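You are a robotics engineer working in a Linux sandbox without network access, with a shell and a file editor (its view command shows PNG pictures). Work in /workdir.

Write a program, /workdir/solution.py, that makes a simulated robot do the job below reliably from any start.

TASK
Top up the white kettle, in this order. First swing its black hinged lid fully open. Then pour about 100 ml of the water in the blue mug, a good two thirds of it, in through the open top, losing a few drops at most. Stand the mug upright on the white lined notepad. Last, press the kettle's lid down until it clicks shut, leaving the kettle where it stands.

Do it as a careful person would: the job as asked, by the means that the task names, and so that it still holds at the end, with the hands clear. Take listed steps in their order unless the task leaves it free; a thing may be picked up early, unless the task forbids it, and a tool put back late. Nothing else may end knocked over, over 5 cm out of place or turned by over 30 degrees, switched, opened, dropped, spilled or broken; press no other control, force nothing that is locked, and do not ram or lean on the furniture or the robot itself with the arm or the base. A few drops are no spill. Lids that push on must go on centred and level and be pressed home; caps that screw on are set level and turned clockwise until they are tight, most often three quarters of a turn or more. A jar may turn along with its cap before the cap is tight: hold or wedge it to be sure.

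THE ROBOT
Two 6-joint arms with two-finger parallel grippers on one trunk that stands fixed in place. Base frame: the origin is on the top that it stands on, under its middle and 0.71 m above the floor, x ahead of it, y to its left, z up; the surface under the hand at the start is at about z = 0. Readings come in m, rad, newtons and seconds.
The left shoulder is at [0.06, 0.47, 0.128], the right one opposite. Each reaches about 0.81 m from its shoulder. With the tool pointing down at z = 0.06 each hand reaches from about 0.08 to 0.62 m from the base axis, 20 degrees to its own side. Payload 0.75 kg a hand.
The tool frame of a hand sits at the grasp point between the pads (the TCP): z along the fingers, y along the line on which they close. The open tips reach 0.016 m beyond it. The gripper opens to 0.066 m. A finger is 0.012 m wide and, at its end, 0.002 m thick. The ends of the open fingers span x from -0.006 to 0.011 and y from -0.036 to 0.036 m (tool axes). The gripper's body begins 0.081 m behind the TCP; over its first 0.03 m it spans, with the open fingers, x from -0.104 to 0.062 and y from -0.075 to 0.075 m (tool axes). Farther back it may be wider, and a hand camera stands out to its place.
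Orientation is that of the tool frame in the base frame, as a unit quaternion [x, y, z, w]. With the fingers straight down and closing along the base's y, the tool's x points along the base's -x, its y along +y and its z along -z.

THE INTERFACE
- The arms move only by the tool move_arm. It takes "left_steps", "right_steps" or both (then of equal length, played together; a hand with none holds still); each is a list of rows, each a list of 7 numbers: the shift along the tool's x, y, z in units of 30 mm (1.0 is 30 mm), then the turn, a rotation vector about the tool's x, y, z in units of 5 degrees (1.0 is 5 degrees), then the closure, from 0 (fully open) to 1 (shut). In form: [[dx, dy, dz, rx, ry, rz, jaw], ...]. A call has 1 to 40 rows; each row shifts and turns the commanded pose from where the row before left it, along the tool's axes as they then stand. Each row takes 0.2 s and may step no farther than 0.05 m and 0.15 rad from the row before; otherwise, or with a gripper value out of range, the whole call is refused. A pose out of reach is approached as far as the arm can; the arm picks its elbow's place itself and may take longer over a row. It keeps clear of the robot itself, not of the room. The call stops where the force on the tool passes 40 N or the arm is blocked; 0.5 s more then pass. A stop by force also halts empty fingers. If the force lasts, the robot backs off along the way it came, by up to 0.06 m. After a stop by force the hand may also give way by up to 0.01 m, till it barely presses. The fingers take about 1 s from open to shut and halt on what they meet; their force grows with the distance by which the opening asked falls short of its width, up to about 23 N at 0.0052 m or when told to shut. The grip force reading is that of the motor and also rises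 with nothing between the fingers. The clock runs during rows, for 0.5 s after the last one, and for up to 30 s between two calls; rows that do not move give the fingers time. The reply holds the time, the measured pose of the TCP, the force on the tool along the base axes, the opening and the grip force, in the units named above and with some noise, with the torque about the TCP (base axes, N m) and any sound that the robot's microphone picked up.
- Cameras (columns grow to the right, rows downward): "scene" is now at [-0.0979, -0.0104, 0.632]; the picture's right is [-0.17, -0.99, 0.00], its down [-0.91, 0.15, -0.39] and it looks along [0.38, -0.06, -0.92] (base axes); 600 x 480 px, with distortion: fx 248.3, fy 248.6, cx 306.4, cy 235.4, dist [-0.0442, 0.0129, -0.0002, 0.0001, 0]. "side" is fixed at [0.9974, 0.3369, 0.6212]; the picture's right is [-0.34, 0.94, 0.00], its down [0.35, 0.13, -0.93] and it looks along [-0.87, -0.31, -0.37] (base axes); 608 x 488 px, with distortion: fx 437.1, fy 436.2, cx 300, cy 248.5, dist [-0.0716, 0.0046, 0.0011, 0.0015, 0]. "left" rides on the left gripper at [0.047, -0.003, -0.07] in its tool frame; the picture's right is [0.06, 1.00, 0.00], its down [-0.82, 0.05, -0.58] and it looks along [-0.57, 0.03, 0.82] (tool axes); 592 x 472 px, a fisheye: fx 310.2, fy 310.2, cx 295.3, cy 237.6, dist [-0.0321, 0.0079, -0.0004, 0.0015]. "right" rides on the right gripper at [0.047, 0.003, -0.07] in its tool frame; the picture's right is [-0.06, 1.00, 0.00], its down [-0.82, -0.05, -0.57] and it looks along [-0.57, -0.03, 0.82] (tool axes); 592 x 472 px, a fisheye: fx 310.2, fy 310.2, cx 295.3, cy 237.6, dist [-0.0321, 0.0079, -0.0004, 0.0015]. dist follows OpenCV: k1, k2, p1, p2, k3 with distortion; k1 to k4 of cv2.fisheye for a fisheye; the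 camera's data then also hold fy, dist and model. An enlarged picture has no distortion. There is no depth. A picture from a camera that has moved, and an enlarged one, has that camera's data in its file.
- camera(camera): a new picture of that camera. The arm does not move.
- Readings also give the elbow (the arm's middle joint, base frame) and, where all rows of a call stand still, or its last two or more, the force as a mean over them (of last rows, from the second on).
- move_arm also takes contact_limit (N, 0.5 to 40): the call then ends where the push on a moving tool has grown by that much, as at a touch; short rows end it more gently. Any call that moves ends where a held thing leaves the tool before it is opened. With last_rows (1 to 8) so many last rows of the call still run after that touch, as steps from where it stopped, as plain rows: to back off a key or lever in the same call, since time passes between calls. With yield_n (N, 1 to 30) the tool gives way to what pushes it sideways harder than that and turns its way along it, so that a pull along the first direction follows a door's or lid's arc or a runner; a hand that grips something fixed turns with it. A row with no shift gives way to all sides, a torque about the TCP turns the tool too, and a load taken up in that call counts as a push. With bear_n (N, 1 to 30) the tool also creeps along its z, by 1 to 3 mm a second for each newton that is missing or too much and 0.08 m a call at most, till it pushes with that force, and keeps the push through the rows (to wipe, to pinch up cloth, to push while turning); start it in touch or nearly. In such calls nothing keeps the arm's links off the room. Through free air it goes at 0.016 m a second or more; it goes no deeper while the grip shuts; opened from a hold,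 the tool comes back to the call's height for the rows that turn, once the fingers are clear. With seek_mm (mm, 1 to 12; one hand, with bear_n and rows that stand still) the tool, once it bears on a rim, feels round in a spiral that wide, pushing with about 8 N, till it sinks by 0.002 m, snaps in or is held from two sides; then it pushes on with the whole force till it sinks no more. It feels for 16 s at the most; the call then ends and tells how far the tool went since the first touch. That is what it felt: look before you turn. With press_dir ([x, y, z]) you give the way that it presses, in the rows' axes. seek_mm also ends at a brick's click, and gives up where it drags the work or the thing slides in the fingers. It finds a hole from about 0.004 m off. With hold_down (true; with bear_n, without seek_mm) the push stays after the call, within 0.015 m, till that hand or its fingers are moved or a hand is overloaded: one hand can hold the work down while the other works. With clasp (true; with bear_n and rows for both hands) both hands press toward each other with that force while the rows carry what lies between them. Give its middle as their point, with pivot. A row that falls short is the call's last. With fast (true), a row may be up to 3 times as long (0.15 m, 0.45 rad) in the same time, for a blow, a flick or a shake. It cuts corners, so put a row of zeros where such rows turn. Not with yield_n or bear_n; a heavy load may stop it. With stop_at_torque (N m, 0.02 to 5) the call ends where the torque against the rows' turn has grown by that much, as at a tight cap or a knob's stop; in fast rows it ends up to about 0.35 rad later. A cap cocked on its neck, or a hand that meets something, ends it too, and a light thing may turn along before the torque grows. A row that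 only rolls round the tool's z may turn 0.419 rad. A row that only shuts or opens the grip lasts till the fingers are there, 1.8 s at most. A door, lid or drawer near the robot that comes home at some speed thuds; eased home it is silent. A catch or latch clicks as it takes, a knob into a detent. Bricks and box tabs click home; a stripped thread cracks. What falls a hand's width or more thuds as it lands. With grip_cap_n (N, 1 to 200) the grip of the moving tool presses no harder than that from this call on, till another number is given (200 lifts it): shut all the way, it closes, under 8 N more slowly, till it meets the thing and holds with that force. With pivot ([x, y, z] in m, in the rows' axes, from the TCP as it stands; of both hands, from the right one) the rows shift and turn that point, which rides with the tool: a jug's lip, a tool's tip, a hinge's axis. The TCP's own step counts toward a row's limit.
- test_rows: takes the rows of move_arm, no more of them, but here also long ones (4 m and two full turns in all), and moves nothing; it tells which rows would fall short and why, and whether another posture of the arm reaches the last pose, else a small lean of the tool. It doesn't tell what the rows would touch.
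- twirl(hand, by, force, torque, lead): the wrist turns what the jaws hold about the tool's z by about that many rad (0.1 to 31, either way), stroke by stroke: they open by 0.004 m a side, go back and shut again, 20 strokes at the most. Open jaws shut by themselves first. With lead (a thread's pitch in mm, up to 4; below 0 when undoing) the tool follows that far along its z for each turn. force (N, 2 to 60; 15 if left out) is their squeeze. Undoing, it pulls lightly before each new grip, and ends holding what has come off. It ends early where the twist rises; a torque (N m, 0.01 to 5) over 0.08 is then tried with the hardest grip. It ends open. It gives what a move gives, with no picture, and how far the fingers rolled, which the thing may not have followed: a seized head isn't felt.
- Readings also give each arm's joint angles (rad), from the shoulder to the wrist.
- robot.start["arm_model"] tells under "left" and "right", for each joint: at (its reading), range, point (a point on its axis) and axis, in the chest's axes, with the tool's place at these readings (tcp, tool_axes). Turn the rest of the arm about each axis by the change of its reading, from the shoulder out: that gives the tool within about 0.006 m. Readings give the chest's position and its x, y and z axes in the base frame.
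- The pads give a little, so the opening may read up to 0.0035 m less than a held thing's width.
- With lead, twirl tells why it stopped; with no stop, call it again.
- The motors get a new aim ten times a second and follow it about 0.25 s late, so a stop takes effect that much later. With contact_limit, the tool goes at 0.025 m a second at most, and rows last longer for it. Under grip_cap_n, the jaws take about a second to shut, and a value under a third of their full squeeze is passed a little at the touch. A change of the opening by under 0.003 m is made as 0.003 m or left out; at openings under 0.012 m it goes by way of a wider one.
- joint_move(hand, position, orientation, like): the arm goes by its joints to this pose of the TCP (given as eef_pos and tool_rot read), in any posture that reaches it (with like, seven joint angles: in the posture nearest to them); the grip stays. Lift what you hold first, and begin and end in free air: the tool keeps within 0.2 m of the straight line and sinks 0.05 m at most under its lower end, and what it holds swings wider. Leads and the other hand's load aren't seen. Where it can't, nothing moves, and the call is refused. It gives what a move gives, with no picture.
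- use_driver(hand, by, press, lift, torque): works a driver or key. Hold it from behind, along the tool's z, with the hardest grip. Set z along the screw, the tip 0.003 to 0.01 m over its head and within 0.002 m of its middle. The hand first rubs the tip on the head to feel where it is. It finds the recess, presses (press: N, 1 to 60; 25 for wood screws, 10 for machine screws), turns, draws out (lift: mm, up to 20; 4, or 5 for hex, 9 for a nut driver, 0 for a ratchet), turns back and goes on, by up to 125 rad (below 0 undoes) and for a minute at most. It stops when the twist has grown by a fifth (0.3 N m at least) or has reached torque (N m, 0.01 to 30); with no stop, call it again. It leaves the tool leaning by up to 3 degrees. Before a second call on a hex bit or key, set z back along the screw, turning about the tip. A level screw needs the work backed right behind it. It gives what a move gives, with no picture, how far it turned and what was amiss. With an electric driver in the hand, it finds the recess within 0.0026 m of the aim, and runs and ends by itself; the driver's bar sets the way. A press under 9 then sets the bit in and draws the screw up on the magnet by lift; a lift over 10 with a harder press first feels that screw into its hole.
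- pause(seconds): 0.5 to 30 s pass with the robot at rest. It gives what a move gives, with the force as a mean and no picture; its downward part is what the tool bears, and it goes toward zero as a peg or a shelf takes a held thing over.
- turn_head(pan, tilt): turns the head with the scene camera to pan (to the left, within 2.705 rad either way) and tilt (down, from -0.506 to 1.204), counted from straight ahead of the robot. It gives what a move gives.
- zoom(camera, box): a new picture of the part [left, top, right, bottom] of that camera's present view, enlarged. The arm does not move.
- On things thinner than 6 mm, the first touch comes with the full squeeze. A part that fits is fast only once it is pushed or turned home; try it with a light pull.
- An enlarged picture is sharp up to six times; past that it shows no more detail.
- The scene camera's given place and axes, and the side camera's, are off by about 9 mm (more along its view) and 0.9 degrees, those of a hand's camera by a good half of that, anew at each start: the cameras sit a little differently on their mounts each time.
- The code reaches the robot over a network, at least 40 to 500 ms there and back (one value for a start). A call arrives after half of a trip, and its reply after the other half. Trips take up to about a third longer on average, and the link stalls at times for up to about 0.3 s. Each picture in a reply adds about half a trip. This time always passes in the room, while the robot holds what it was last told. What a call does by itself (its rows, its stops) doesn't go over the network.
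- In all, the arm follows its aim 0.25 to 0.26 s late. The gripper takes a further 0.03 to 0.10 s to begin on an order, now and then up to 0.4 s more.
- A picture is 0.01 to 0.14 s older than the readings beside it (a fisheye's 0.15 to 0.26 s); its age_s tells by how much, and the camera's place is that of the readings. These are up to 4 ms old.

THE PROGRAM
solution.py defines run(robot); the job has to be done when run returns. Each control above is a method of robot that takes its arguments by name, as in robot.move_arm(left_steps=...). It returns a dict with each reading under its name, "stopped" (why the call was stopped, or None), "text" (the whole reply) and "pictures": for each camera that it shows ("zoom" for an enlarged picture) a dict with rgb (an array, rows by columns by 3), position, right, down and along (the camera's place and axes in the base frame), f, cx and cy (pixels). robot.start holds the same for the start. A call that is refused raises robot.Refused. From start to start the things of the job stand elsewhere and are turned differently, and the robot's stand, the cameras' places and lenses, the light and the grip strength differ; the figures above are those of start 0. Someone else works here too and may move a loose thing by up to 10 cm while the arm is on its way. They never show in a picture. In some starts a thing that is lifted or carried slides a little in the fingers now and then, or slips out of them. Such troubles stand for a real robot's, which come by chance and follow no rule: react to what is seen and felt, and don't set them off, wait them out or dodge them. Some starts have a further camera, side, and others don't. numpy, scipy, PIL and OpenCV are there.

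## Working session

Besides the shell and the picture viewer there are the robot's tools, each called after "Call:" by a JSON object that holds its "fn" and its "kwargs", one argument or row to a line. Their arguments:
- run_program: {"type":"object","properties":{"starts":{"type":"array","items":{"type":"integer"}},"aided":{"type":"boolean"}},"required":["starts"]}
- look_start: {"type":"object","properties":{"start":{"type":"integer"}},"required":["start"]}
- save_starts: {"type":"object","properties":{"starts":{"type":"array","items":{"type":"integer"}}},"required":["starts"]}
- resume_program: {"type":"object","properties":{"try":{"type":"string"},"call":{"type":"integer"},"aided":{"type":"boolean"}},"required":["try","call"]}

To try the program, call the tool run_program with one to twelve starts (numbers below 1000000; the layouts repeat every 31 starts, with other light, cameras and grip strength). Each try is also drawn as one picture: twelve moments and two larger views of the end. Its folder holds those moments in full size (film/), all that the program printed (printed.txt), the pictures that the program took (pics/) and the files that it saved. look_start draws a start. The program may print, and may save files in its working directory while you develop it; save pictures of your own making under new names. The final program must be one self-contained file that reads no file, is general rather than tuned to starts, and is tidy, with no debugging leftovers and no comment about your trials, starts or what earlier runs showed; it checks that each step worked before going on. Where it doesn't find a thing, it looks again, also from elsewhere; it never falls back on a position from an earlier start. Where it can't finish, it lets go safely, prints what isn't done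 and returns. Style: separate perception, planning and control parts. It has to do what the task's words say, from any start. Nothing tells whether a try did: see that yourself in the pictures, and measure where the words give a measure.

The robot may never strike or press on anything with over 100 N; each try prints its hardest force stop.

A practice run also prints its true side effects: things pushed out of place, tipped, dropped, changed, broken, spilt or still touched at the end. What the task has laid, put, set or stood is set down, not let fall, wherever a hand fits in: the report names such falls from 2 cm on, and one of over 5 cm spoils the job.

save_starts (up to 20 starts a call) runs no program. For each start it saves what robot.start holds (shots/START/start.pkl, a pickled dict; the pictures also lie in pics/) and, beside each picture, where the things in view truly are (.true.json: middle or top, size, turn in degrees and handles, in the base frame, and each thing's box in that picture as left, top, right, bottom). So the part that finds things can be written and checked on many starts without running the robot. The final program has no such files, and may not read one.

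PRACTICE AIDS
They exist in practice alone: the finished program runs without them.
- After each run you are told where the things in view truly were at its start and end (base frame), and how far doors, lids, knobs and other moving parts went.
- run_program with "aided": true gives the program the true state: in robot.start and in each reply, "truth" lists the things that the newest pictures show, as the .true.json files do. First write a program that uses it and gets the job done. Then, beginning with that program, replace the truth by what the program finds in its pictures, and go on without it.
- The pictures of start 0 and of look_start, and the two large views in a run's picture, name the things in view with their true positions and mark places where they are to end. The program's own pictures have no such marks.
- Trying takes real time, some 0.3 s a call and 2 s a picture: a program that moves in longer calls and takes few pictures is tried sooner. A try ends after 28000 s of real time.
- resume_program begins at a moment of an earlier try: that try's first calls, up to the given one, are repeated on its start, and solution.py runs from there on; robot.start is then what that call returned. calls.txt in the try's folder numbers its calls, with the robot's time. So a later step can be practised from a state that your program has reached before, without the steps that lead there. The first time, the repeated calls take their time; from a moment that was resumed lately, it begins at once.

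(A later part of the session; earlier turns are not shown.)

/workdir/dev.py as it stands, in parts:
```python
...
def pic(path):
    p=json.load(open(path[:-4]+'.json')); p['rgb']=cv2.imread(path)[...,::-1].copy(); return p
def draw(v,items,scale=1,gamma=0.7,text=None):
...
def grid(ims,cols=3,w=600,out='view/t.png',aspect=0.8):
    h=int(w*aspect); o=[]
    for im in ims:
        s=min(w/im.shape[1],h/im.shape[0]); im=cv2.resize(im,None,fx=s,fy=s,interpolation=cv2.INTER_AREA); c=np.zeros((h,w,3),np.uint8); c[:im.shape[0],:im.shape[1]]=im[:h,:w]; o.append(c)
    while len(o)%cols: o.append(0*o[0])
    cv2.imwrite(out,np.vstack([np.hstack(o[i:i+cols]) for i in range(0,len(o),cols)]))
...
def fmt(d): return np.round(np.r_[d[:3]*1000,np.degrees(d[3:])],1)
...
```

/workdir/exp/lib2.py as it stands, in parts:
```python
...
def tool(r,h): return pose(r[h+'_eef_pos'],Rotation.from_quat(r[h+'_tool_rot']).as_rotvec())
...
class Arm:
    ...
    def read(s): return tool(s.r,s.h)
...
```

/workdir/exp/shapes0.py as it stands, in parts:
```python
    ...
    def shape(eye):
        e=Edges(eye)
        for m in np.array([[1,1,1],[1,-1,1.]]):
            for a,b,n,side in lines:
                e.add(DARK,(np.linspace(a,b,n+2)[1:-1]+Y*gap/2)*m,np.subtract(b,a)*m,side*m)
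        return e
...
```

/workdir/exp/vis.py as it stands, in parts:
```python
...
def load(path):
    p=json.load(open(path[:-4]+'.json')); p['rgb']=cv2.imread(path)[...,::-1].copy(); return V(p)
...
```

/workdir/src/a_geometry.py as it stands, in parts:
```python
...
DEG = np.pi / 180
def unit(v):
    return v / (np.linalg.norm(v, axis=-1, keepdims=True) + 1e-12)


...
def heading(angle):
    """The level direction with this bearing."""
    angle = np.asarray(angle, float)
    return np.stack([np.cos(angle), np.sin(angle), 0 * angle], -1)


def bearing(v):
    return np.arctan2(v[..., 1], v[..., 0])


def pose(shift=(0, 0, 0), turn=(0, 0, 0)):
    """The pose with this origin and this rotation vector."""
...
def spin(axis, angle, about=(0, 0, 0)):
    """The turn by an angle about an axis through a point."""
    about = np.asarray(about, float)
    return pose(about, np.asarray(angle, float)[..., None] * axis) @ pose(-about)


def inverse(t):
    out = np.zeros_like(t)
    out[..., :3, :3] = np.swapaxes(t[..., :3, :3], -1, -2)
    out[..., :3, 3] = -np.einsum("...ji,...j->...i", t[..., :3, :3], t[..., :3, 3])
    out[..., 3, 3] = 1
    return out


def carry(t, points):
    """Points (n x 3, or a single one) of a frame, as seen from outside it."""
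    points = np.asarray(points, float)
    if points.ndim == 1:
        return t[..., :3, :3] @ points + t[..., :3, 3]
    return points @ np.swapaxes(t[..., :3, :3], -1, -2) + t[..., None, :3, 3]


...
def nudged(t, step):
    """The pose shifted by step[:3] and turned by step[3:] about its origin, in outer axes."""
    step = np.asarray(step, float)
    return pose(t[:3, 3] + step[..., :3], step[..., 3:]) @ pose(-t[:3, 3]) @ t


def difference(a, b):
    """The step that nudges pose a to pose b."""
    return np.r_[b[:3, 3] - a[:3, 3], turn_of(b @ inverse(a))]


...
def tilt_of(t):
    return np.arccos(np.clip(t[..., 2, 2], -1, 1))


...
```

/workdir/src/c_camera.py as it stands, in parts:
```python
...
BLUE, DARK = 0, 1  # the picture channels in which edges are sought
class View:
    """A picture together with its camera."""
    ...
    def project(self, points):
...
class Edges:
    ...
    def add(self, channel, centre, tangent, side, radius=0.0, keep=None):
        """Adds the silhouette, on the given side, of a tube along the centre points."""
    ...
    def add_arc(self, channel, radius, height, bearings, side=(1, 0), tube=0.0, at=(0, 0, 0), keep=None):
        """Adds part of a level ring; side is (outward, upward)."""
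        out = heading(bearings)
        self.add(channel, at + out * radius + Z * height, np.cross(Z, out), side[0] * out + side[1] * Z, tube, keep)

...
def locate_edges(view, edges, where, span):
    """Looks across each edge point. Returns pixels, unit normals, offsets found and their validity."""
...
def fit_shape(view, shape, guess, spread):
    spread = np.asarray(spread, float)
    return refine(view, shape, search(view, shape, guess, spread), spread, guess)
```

View /workdir/view/t.png

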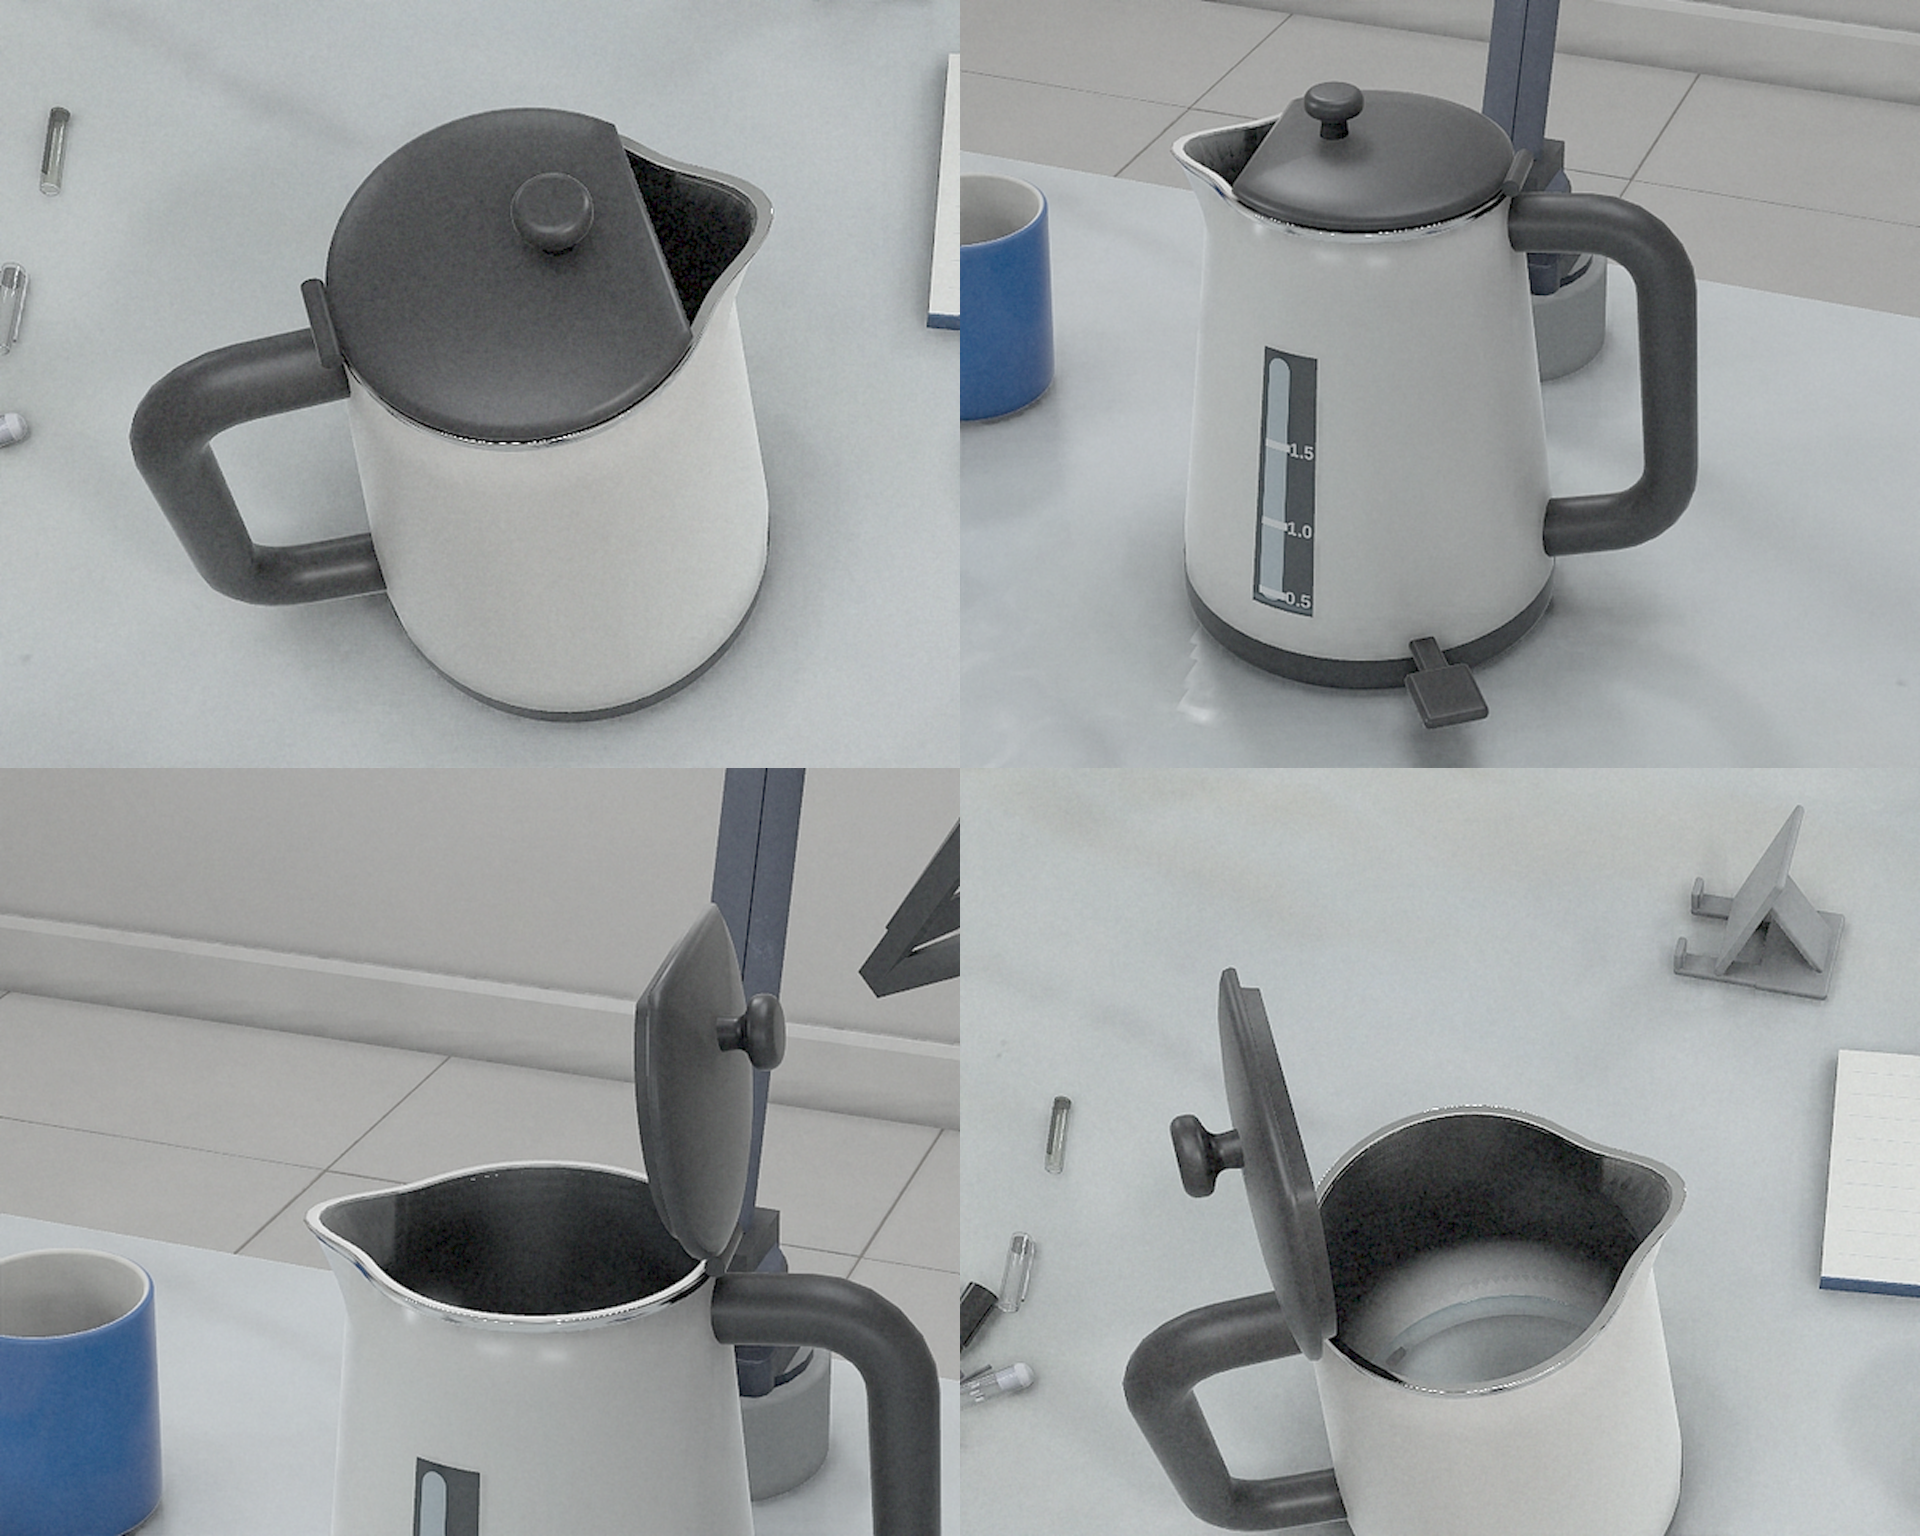

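```bash
cd /workdir && cat > exp/kfit.py <<'E'
exec(open('src/a_geometry.py').read()); exec(open('src/c_camera.py').read()); exec(open('dev.py').read())
from scipy.optimize import least_squares
P0=dict(lr=0.0555,lz=0.1985,lt=0.002,lx=-0.040,orr=0.054,oz=0.195,sp=0.024,sw=0.33,hx=0.122,ht=0.178,hb=0.045,hc=0.025,hr=0.011,hr2=0.010,br=0.076,br2=0.076,bz=0.016,kx=-0.016,kz=0.2215,kr=0.0075,kt=0.004,pr=0.051,pz=0.192,sz=0.0)
HINGE=np.array([0.0585,0,0.199])
def slab(a,b): return np.hypot(np.maximum(a,0),np.maximum(b,0))+np.minimum(np.maximum(a,b),0)
def body(p): return slab(np.hypot(p[...,0],p[...,1])-np.interp(p[...,2],[0.012,0.03,0.196],[0.075,0.078,0.057]),p[...,2]-0.193)
def lid(p,q):
    r=np.hypot(p[...,0],p[...,1]); return slab(np.maximum(r-0.057,-0.04-p[...,0]),np.maximum(0.195-p[...,2],p[...,2]-0.21+0.01*(r/0.057)**2))
def hcurve(q):
    a=np.linspace(0,np.pi/2,6); c=q['hc']; x=q['hx']
    return np.insert(np.r_[np.c_[np.linspace(0.068,x-c,4,endpoint=False),np.full(4,q['ht'])],np.c_[x-c+c*np.sin(a),q['ht']-c+c*np.cos(a)],np.c_[np.full(8,x),np.linspace(q['ht']-c,q['hb']+c,10)[1:-1]],np.c_[x-c+c*np.cos(a),q['hb']+c-c*np.sin(a)],np.c_[np.linspace(x-c,0.083,3)[1:],np.full(2,q['hb'])]],1,0,1)
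def handle(p,q): return np.linalg.norm(p[...,None,:]-hcurve(q),axis=-1).min(-1)-0.011
class E2(Edges):
    def __init__(s,eye): super().__init__(eye); s.kind=np.zeros(0,int)
    def tag(s,k): s.kind=np.r_[s.kind,np.full(len(s.point)-len(s.kind),k)]
def model(q,eye,ang):
    L=spin(Y,ang,HINGE); e=E2(carry(inverse(L),eye))
    a=np.arccos(q['lx']/q['lr'])*0.97; e.add_arc(DARK,q['lr'],q['lz'],np.linspace(-a,a,50),tube=q['lt']); e.tag(0)
    if ang>0.5:
        e.add_arc(DARK,q['pr'],q['pz'],np.linspace(-a,a,30),side=(1,-1)); e.tag(0)
        e.add(DARK,np.linspace([q['lx'],-0.033,0.2],[q['lx'],0.033,0.2],10),Y,-X); e.tag(0)
    e.add_arc(DARK,q['kr'],q['kz'],np.linspace(0,2*np.pi,20,endpoint=False),tube=q['kt'],at=X*q['kx']); e.tag(4)
    e.point=carry(L,e.point); e.normal=e.normal@L[:3,:3].T; e.tangent=e.tangent@L[:3,:3].T; e.eye=eye
    b=np.linspace(0,2*np.pi,70,endpoint=False); g=np.exp(-(np.abs(b-np.pi)/q['sw'])**1.7); c=heading(b)*(q['orr']+q['sp']*g)[:,None]+Z*(q['oz']+q['sz']*g)[:,None]
    e.add(DARK,c,np.roll(c,-1,0)-np.roll(c,1,0),heading(b)); e.tag(1)
    c=hcurve(q); t=np.gradient(c,axis=0); ac=np.cross(t,eye-c)
    for s in(1,-1): e.add(DARK,c,t,s*ac,np.linspace(q['hr'],q['hr2'],len(c)))
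    e.tag(2)
    b=bearing(eye)+np.linspace(-1.1,1.1,24); e.add_arc(DARK,q['br'],0.001,b,side=(1,-1)); e.add_arc(DARK,q['br2'],q['bz'],b,side=(-1,1)); e.tag(3)
    return e
def visible(e,q,ang):
    Li=inverse(spin(Y,ang,HINGE)); d=unit(e.eye-e.point); s=np.arange(-0.15,0.2,0.003)[:,None,None]
    ray=e.point+0.003*e.normal+s*d
    rim=e.point+0.003*e.normal; hit=rim+d*((0.195-rim[:,2])/d[:,2])[:,None]
    mouth=(np.hypot(hit[:,0],hit[:,1])<0.054)|(np.hypot(hit[:,0]+0.05,hit[:,1])<0.025)
    dark=(lid(carry(Li,ray.reshape(-1,3)),q).reshape(ray.shape[:2])<0).any(0)|(handle(ray[::2],q)<0).any(0)|(mouth&(e.kind!=1))
    front=e.point+np.arange(0.012,0.2,0.003)[:,None,None]*d
    return ~dark&~(body(front)<0).any(0)
if __name__=='__main__':
    K=pose([0.209,0.013,0],Z*97*DEG)
    V=[('003_start0/pics/001_zoom',0),('003_start0/pics/003_zoom',0),('006_start0/pics/043_zoom',82),('006_start0/pics/046_zoom',82),('003_start0/pics/023_left',0),('006_start0/pics/010_left',0),('012_start18/pics/073_zoom',-1)][:-1]
    views=[View(pic('runs/'+n+'.png')) for n,a in V]; angs=[a*DEG for n,a in V]; q=dict(P0)
    def shape_for(q,ang):
        def sh(eye):
            e=model(q,eye,ang); k=visible(e,q,ang); e.point,e.tangent,e.normal,e.channel=e.point[k],e.tangent[k],e.normal[k],e.channel[k]; return e
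        return sh
    poses=[]
    for v,a in zip(views,angs):
        F=fit_shape(v,shape_for(q,a),K,[0.012]*3+[0.02,0.02,0.04]); poses.append(F.pose); print(fmt(difference(K,F.pose)),F.share,F.count)
    names=list(q); x0=np.array([q[n] for n in names]); sig=np.array([0.1 if n=='sw' else 0.0005 if n in('lz','oz','kz','kx') else 0.004 for n in names])
    for span in (12,8,6,4,3,3):
        obs=[]
        for v,a,T in zip(views,angs,poses):
            e=model(q,carry(inverse(T),v.eye),a); px,ac,f,ok=locate_edges(v,e,T,span); obs.append((px+ac*f[:,None],ac,ok&visible(e,q,a)))
        def res(x):
            qq=dict(zip(names,x)); r=[]
            for i,(v,a,T) in enumerate(zip(views,angs,poses)):
                T=nudged(T,x[len(names)+6*i:][:6]); e=model(qq,carry(inverse(T),v.eye),a); r.append(((v.project(carry(T,e.point))-obs[i][0])*obs[i][1]).sum(1)*obs[i][2]); r.append(difference(K,T)/np.array([0.012]*3+[0.012,0.012,0.03])/(1 if i<4 else 4))
            r.append((x[:len(names)]-x0)/sig); r.append([(qq['hx']+qq['hr']-0.1375)/0.0005])
            return np.concatenate(r)
        x=np.r_[[q[n] for n in names],np.zeros(6*len(views))]
        x=least_squares(res,x,loss='cauchy',f_scale=max(0.6,span/5),x_scale=np.r_[sig,np.full(6*len(views),0.01)],max_nfev=8).x
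        q=dict(zip(names,x)); poses=[nudged(T,x[len(names)+6*i:][:6]) for i,T in enumerate(poses)]
    print({k:round(float(v),4) for k,v in q.items()})
    for T in poses: print(fmt(difference(K,T)))
    grid([draw(v,[(shape_for(q,a),T)],1.3) for v,a,T in zip(views,angs,poses)],3,660)
E
time python3 exp/kfit.py
```

```text
[-15.9 -22.    4.8  -1.   -0.2   0.9] 0.6577540106951871 123
[10.   7.5  2.7 -0.3  0.6 -1.3] 0.5756097560975609 118
[ 3.5  6.6 -0.3  0.3  0.  -1.4] 0.6530612244897959 96
[-18.2 -22.2   4.3  -1.4   0.4  -0.3] 0.5548780487804879 91
[-9.3  9.7  7.7 -0.5  0.7  1.3] 0.7652173913043478 88
[-4.8 11.9  3.5 -0.5  0.1  1.5] 0.5652173913043478 26
{'lr': 0.0567, 'lz': 0.1988, 'lt': 0.0013, 'lx': -0.043, 'orr': 0.0581, 'oz': 0.1988, 'sp': 0.0208, 'sw': 0.262, 'hx': 0.1219, 'ht': 0.1811, 'hb': 0.0381, 'hc': 0.0301, 'hr': 0.0114, 'hr2': 0.0114, 'br': 0.0784, 'br2': 0.0788, 'bz': 0.0156, 'kx': -0.013, 'kz': 0.2215, 'kr': 0.0051, 'kt': 0.0065, 'pr': 0.0403, 'pz': 0.1919, 'sz': -0.0022}
[-10.6 -22.3  -0.1  -1.1  -0.8   1.8]
[ 4.7  3.7  2.1 -0.9  1.8  0.1]
[ 7.6  9.7 -4.4  1.3 -1.8 -2.1]
[-13.  -20.3 -15.3  -1.4   2.1  -0.1]
[-15.1  10.5   5.9   0.    2.5   1.1]
[-15.4  17.    3.1   1.6   3.7   1.7]/workdir/exp/kfit.py:18: RuntimeWarning: invalid value encountered in arccos
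  a=np.arccos(q['lx']/q['lr'])*0.97; e.add_arc(DARK,q['lr'],q['lz'],np.linspace(-a,a,50),tube=q['lt']); e.tag(0)

real	0m24.488s
user	0m27.127s
sys	0m0.506s
```

View /workdir/view/t.png

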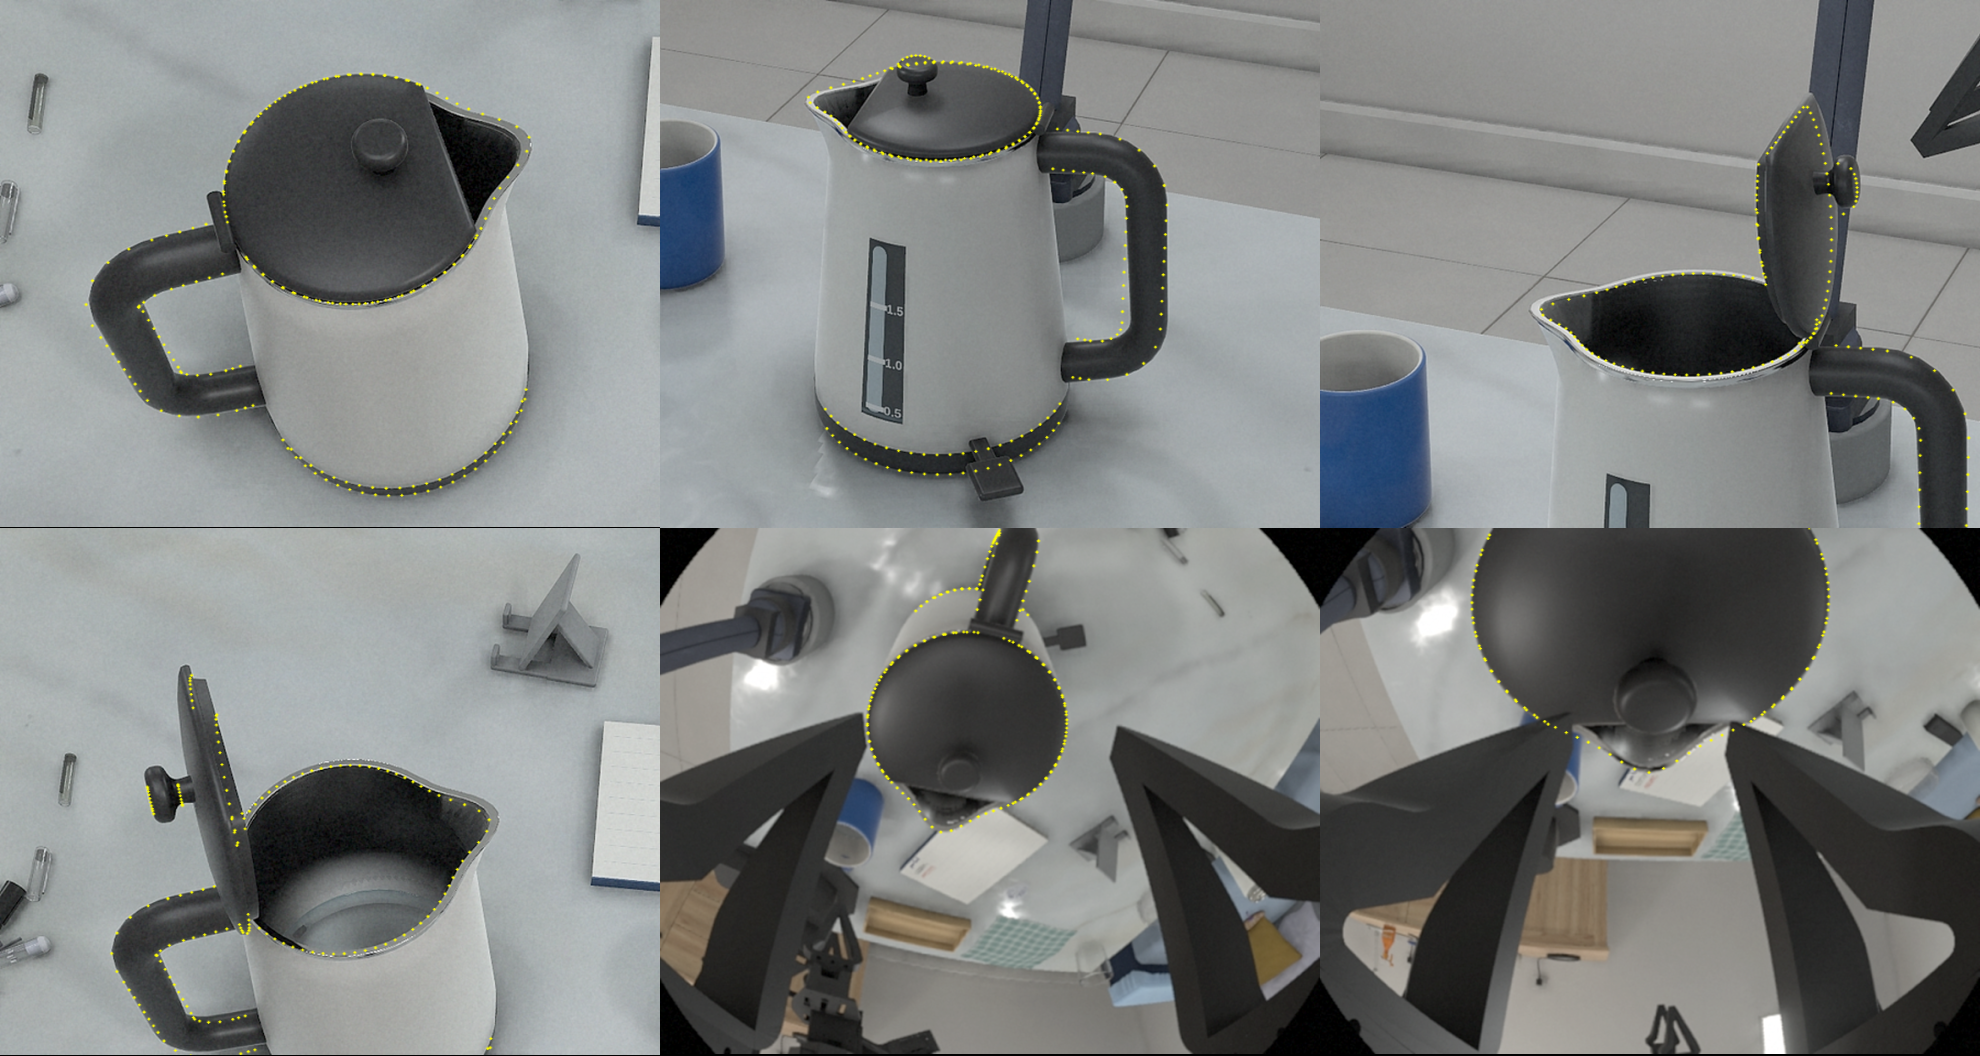

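```bash
cd /workdir && cat > src/b_kinematics.py <<'E'
# =====================================================================================
# The arms' kinematics. Joints: waist, shoulder, elbow, forearm roll, wrist pitch, roll.
# =====================================================================================

HANDS = ("left", "right")
SHOULDER = {"left": np.array([0.06, 0.47, 0.128]), "right": np.array([0.06, -0.47, 0.128])}
UPPER_ARM, FOREARM, HAND = np.array([0.06, 0.0, 0.3]), 0.3, 0.2
FULL_REACH = np.linalg.norm(UPPER_ARM) + FOREARM
LOWEST = np.array([-3.054, -1.815, 0.035, -3.054, -1.833, -3.054])
HIGHEST = np.array([3.054, 1.222, 3.107, 3.054, 2.199, 3.054])


def links(hand, joints):
    """The poses of the upper arm, the forearm and the tool."""
    q = np.moveaxis(np.asarray(joints, float), -1, 0)[..., None]
    upper = pose(SHOULDER[hand], q[0] * Z) @ pose(turn=q[1] * Y)
    fore = upper @ pose(UPPER_ARM, q[2] * Y) @ pose(turn=q[3] * Z)
    return upper, fore, fore @ pose(FOREARM * Z, q[4] * Y) @ pose(HAND * Z, q[5] * Z)


def tool_at(hand, joints):
    return links(hand, joints)[2]


def joints_for(hand, tool, bend=1):
    """The joints that put the tool at a pose, or stretch toward it; bend is the wrist pitch's sign."""
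    wrist = carry(tool, -HAND * Z) - SHOULDER[hand]
    upper, lean = np.linalg.norm(UPPER_ARM), np.arctan2(UPPER_ARM[0], UPPER_ARM[2])
    elbow = np.arccos(np.clip(((wrist**2).sum(-1) - upper**2 - FOREARM**2) / (2 * upper * FOREARM), -1, 1))
    rise = np.arctan2(np.hypot(wrist[..., 0], wrist[..., 1]), wrist[..., 2])
    rise -= np.arctan2(FOREARM * np.sin(elbow), upper + FOREARM * np.cos(elbow))
    m = inverse(spin(Z, bearing(wrist)) @ spin(Y, rise + elbow)) @ tool
    return np.stack([bearing(wrist), rise - lean, elbow + lean,
                     np.arctan2(bend * m[..., 1, 2], bend * m[..., 0, 2]), bend * tilt_of(m),
                     np.arctan2(bend * m[..., 2, 1], -bend * m[..., 2, 0])], -1)


def joints_along(hand, tools, bend=1):
    """The joints along paths of poses (the last stacking axis), with no jumps in the rolls."""
    return np.unwrap(joints_for(hand, tools, bend), axis=-2)


def freedom(joints):
    """The angle left to the nearest joint limit, straight elbow or straight wrist."""
    limits = np.minimum(joints - LOWEST, HIGHEST - joints).min(-1)
    return np.minimum(limits, np.minimum(joints[..., 2] - 0.45, np.abs(joints[..., 4]) - 0.15))
E
python3 - <<'E'
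exec(open('src/a_geometry.py').read()); exec(open('src/b_kinematics.py').read()); exec(open('dev.py').read())
L=pickle.load(open('runs/012_start18/log.pkl','rb'))
for k,r in L[::6]:
    if k=='move':
        T=pose(r['right_eef_pos'],Rotation.from_quat(r['right_tool_rot']).as_rotvec()); q=np.array(r['right_joint angles'])[[0,1,3,4,5,6]]
        print(fmt(difference(T,tool_at('right',q))),np.round(joints_for('right',T)-q,3))
for e in (0.45,0.6,0.7,0.9): print(e, np.linalg.norm(carry(links('right',[0,0,e,0,0,0])[1],0.3*Z)-SHOULDER['right']))
# mast position from side pictures + scene eye
import glob
P=[];
for s in [0,1,2,4,5,6,7,9,10,11,12,13,15]:
    st=pickle.load(open(f'shots/{s}/start.pkl','rb')); v=View(st['pictures']['side']) if False else None
    P.append(np.r_[st['pictures']['scene']['position'],st['head pan, tilt'],st['pictures']['side']['position']])
print(np.array(P))
E
```

```text
[0.2 0.9 0.1 0.  0.  0.2] [ 0.    -0.002  0.003 -0.001 -0.     0.004]
[ 0.   0.6  0.   0.1 -0.   0.1] [-0.    -0.001  0.001 -0.     0.001  0.001]
[ 0.1  0.6  0.2  0.  -0.   0. ] [-0.    -0.001  0.002 -0.     0.     0.001]
[ 0.2  0.4  0.2 -0.1  0.  -0.1] [-0.    -0.002  0.004 -0.002 -0.003  0.002]
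[ 0.2  0.8 -0.6 -0.1 -0.   0.1] [ 0.    -0.003  0.002  0.     0.001  0.002]
[ 0.3  0.3  0.   0.  -0.   0.1] [-0.    -0.001  0.002 -0.    -0.     0.001]
[ 0.   0.1 -1.1 -0.1 -0.1  0. ] [-0.001 -0.002 -0.002  0.001  0.004 -0.001]
0.45 0.6011149953640204
0.6 0.5937066108154458
0.7 0.5869100701570596
0.9 0.5689372224027085
[[-0.0979 -0.0104  0.632  -0.168   1.173   0.9974  0.3369  0.6212]
 [-0.0837 -0.0161  0.6456 -0.208   0.979  -0.6134 -0.5418  0.4894]
 [-0.0922 -0.021   0.6386 -0.3     1.073   0.9781  0.4368  0.654 ]
 [-0.0981 -0.0253  0.635  -0.387   1.126   1.2872 -0.368   0.629 ]
 [-0.0928 -0.0191  0.6376 -0.276   1.087   0.8818 -0.4579  0.6172]
 [-0.0862 -0.0056  0.6414 -0.075   1.033  -0.5821 -0.5206  0.4623]
 [-0.0857 -0.0053  0.6419 -0.072   1.028   0.9554 -0.4179  0.6232]
 [-0.0869 -0.0255  0.6448 -0.335   0.99    1.0488 -0.4526  0.4601]
 [-0.1013 -0.0321  0.6351 -0.501   1.124   1.0272 -0.4682  0.6807]
 [-0.0853 -0.0265  0.647  -0.342   0.962  -0.6437 -0.5244  0.6709]
 [-0.0926 -0.0321  0.6421 -0.445   1.026   1.2076  0.2363  0.6668]
 [-0.0852 -0.0102  0.6429 -0.136   1.016  -0.4732 -0.6759  0.4707]
 [-0.0836  0.0078  0.6443  0.101   0.997   0.8551 -0.6392  0.5121]]
```

```bash
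cd /workdir && python3 - <<'E'
exec(open('src/a_geometry.py').read()); exec(open('src/b_kinematics.py').read()); exec(open('src/c_camera.py').read()); exec(open('dev.py').read())
ims=[]
for s,c in [(0,'side'),(15,'side'),(1,'side'),(13,'side'),(0,'scene'),(9,'side')]:
    v=View(pic(f'shots/{s}/pics/000_{c}.png')); a=np.linspace(0,6.28,30)
    items=[np.linspace([0,0,0.07],[-0.16,0,0.58],18),np.r_[heading(a)*0.04,heading(a)*0.04+Z*0.07],np.r_[heading(a)*0.1+[0.06,-0.47,0],heading(a)*0.1+[0.06,0.47,0]]]
    ims.append(draw(v,items,1.3))
grid(ims,3,660)
E
```

```text
(no output)
```

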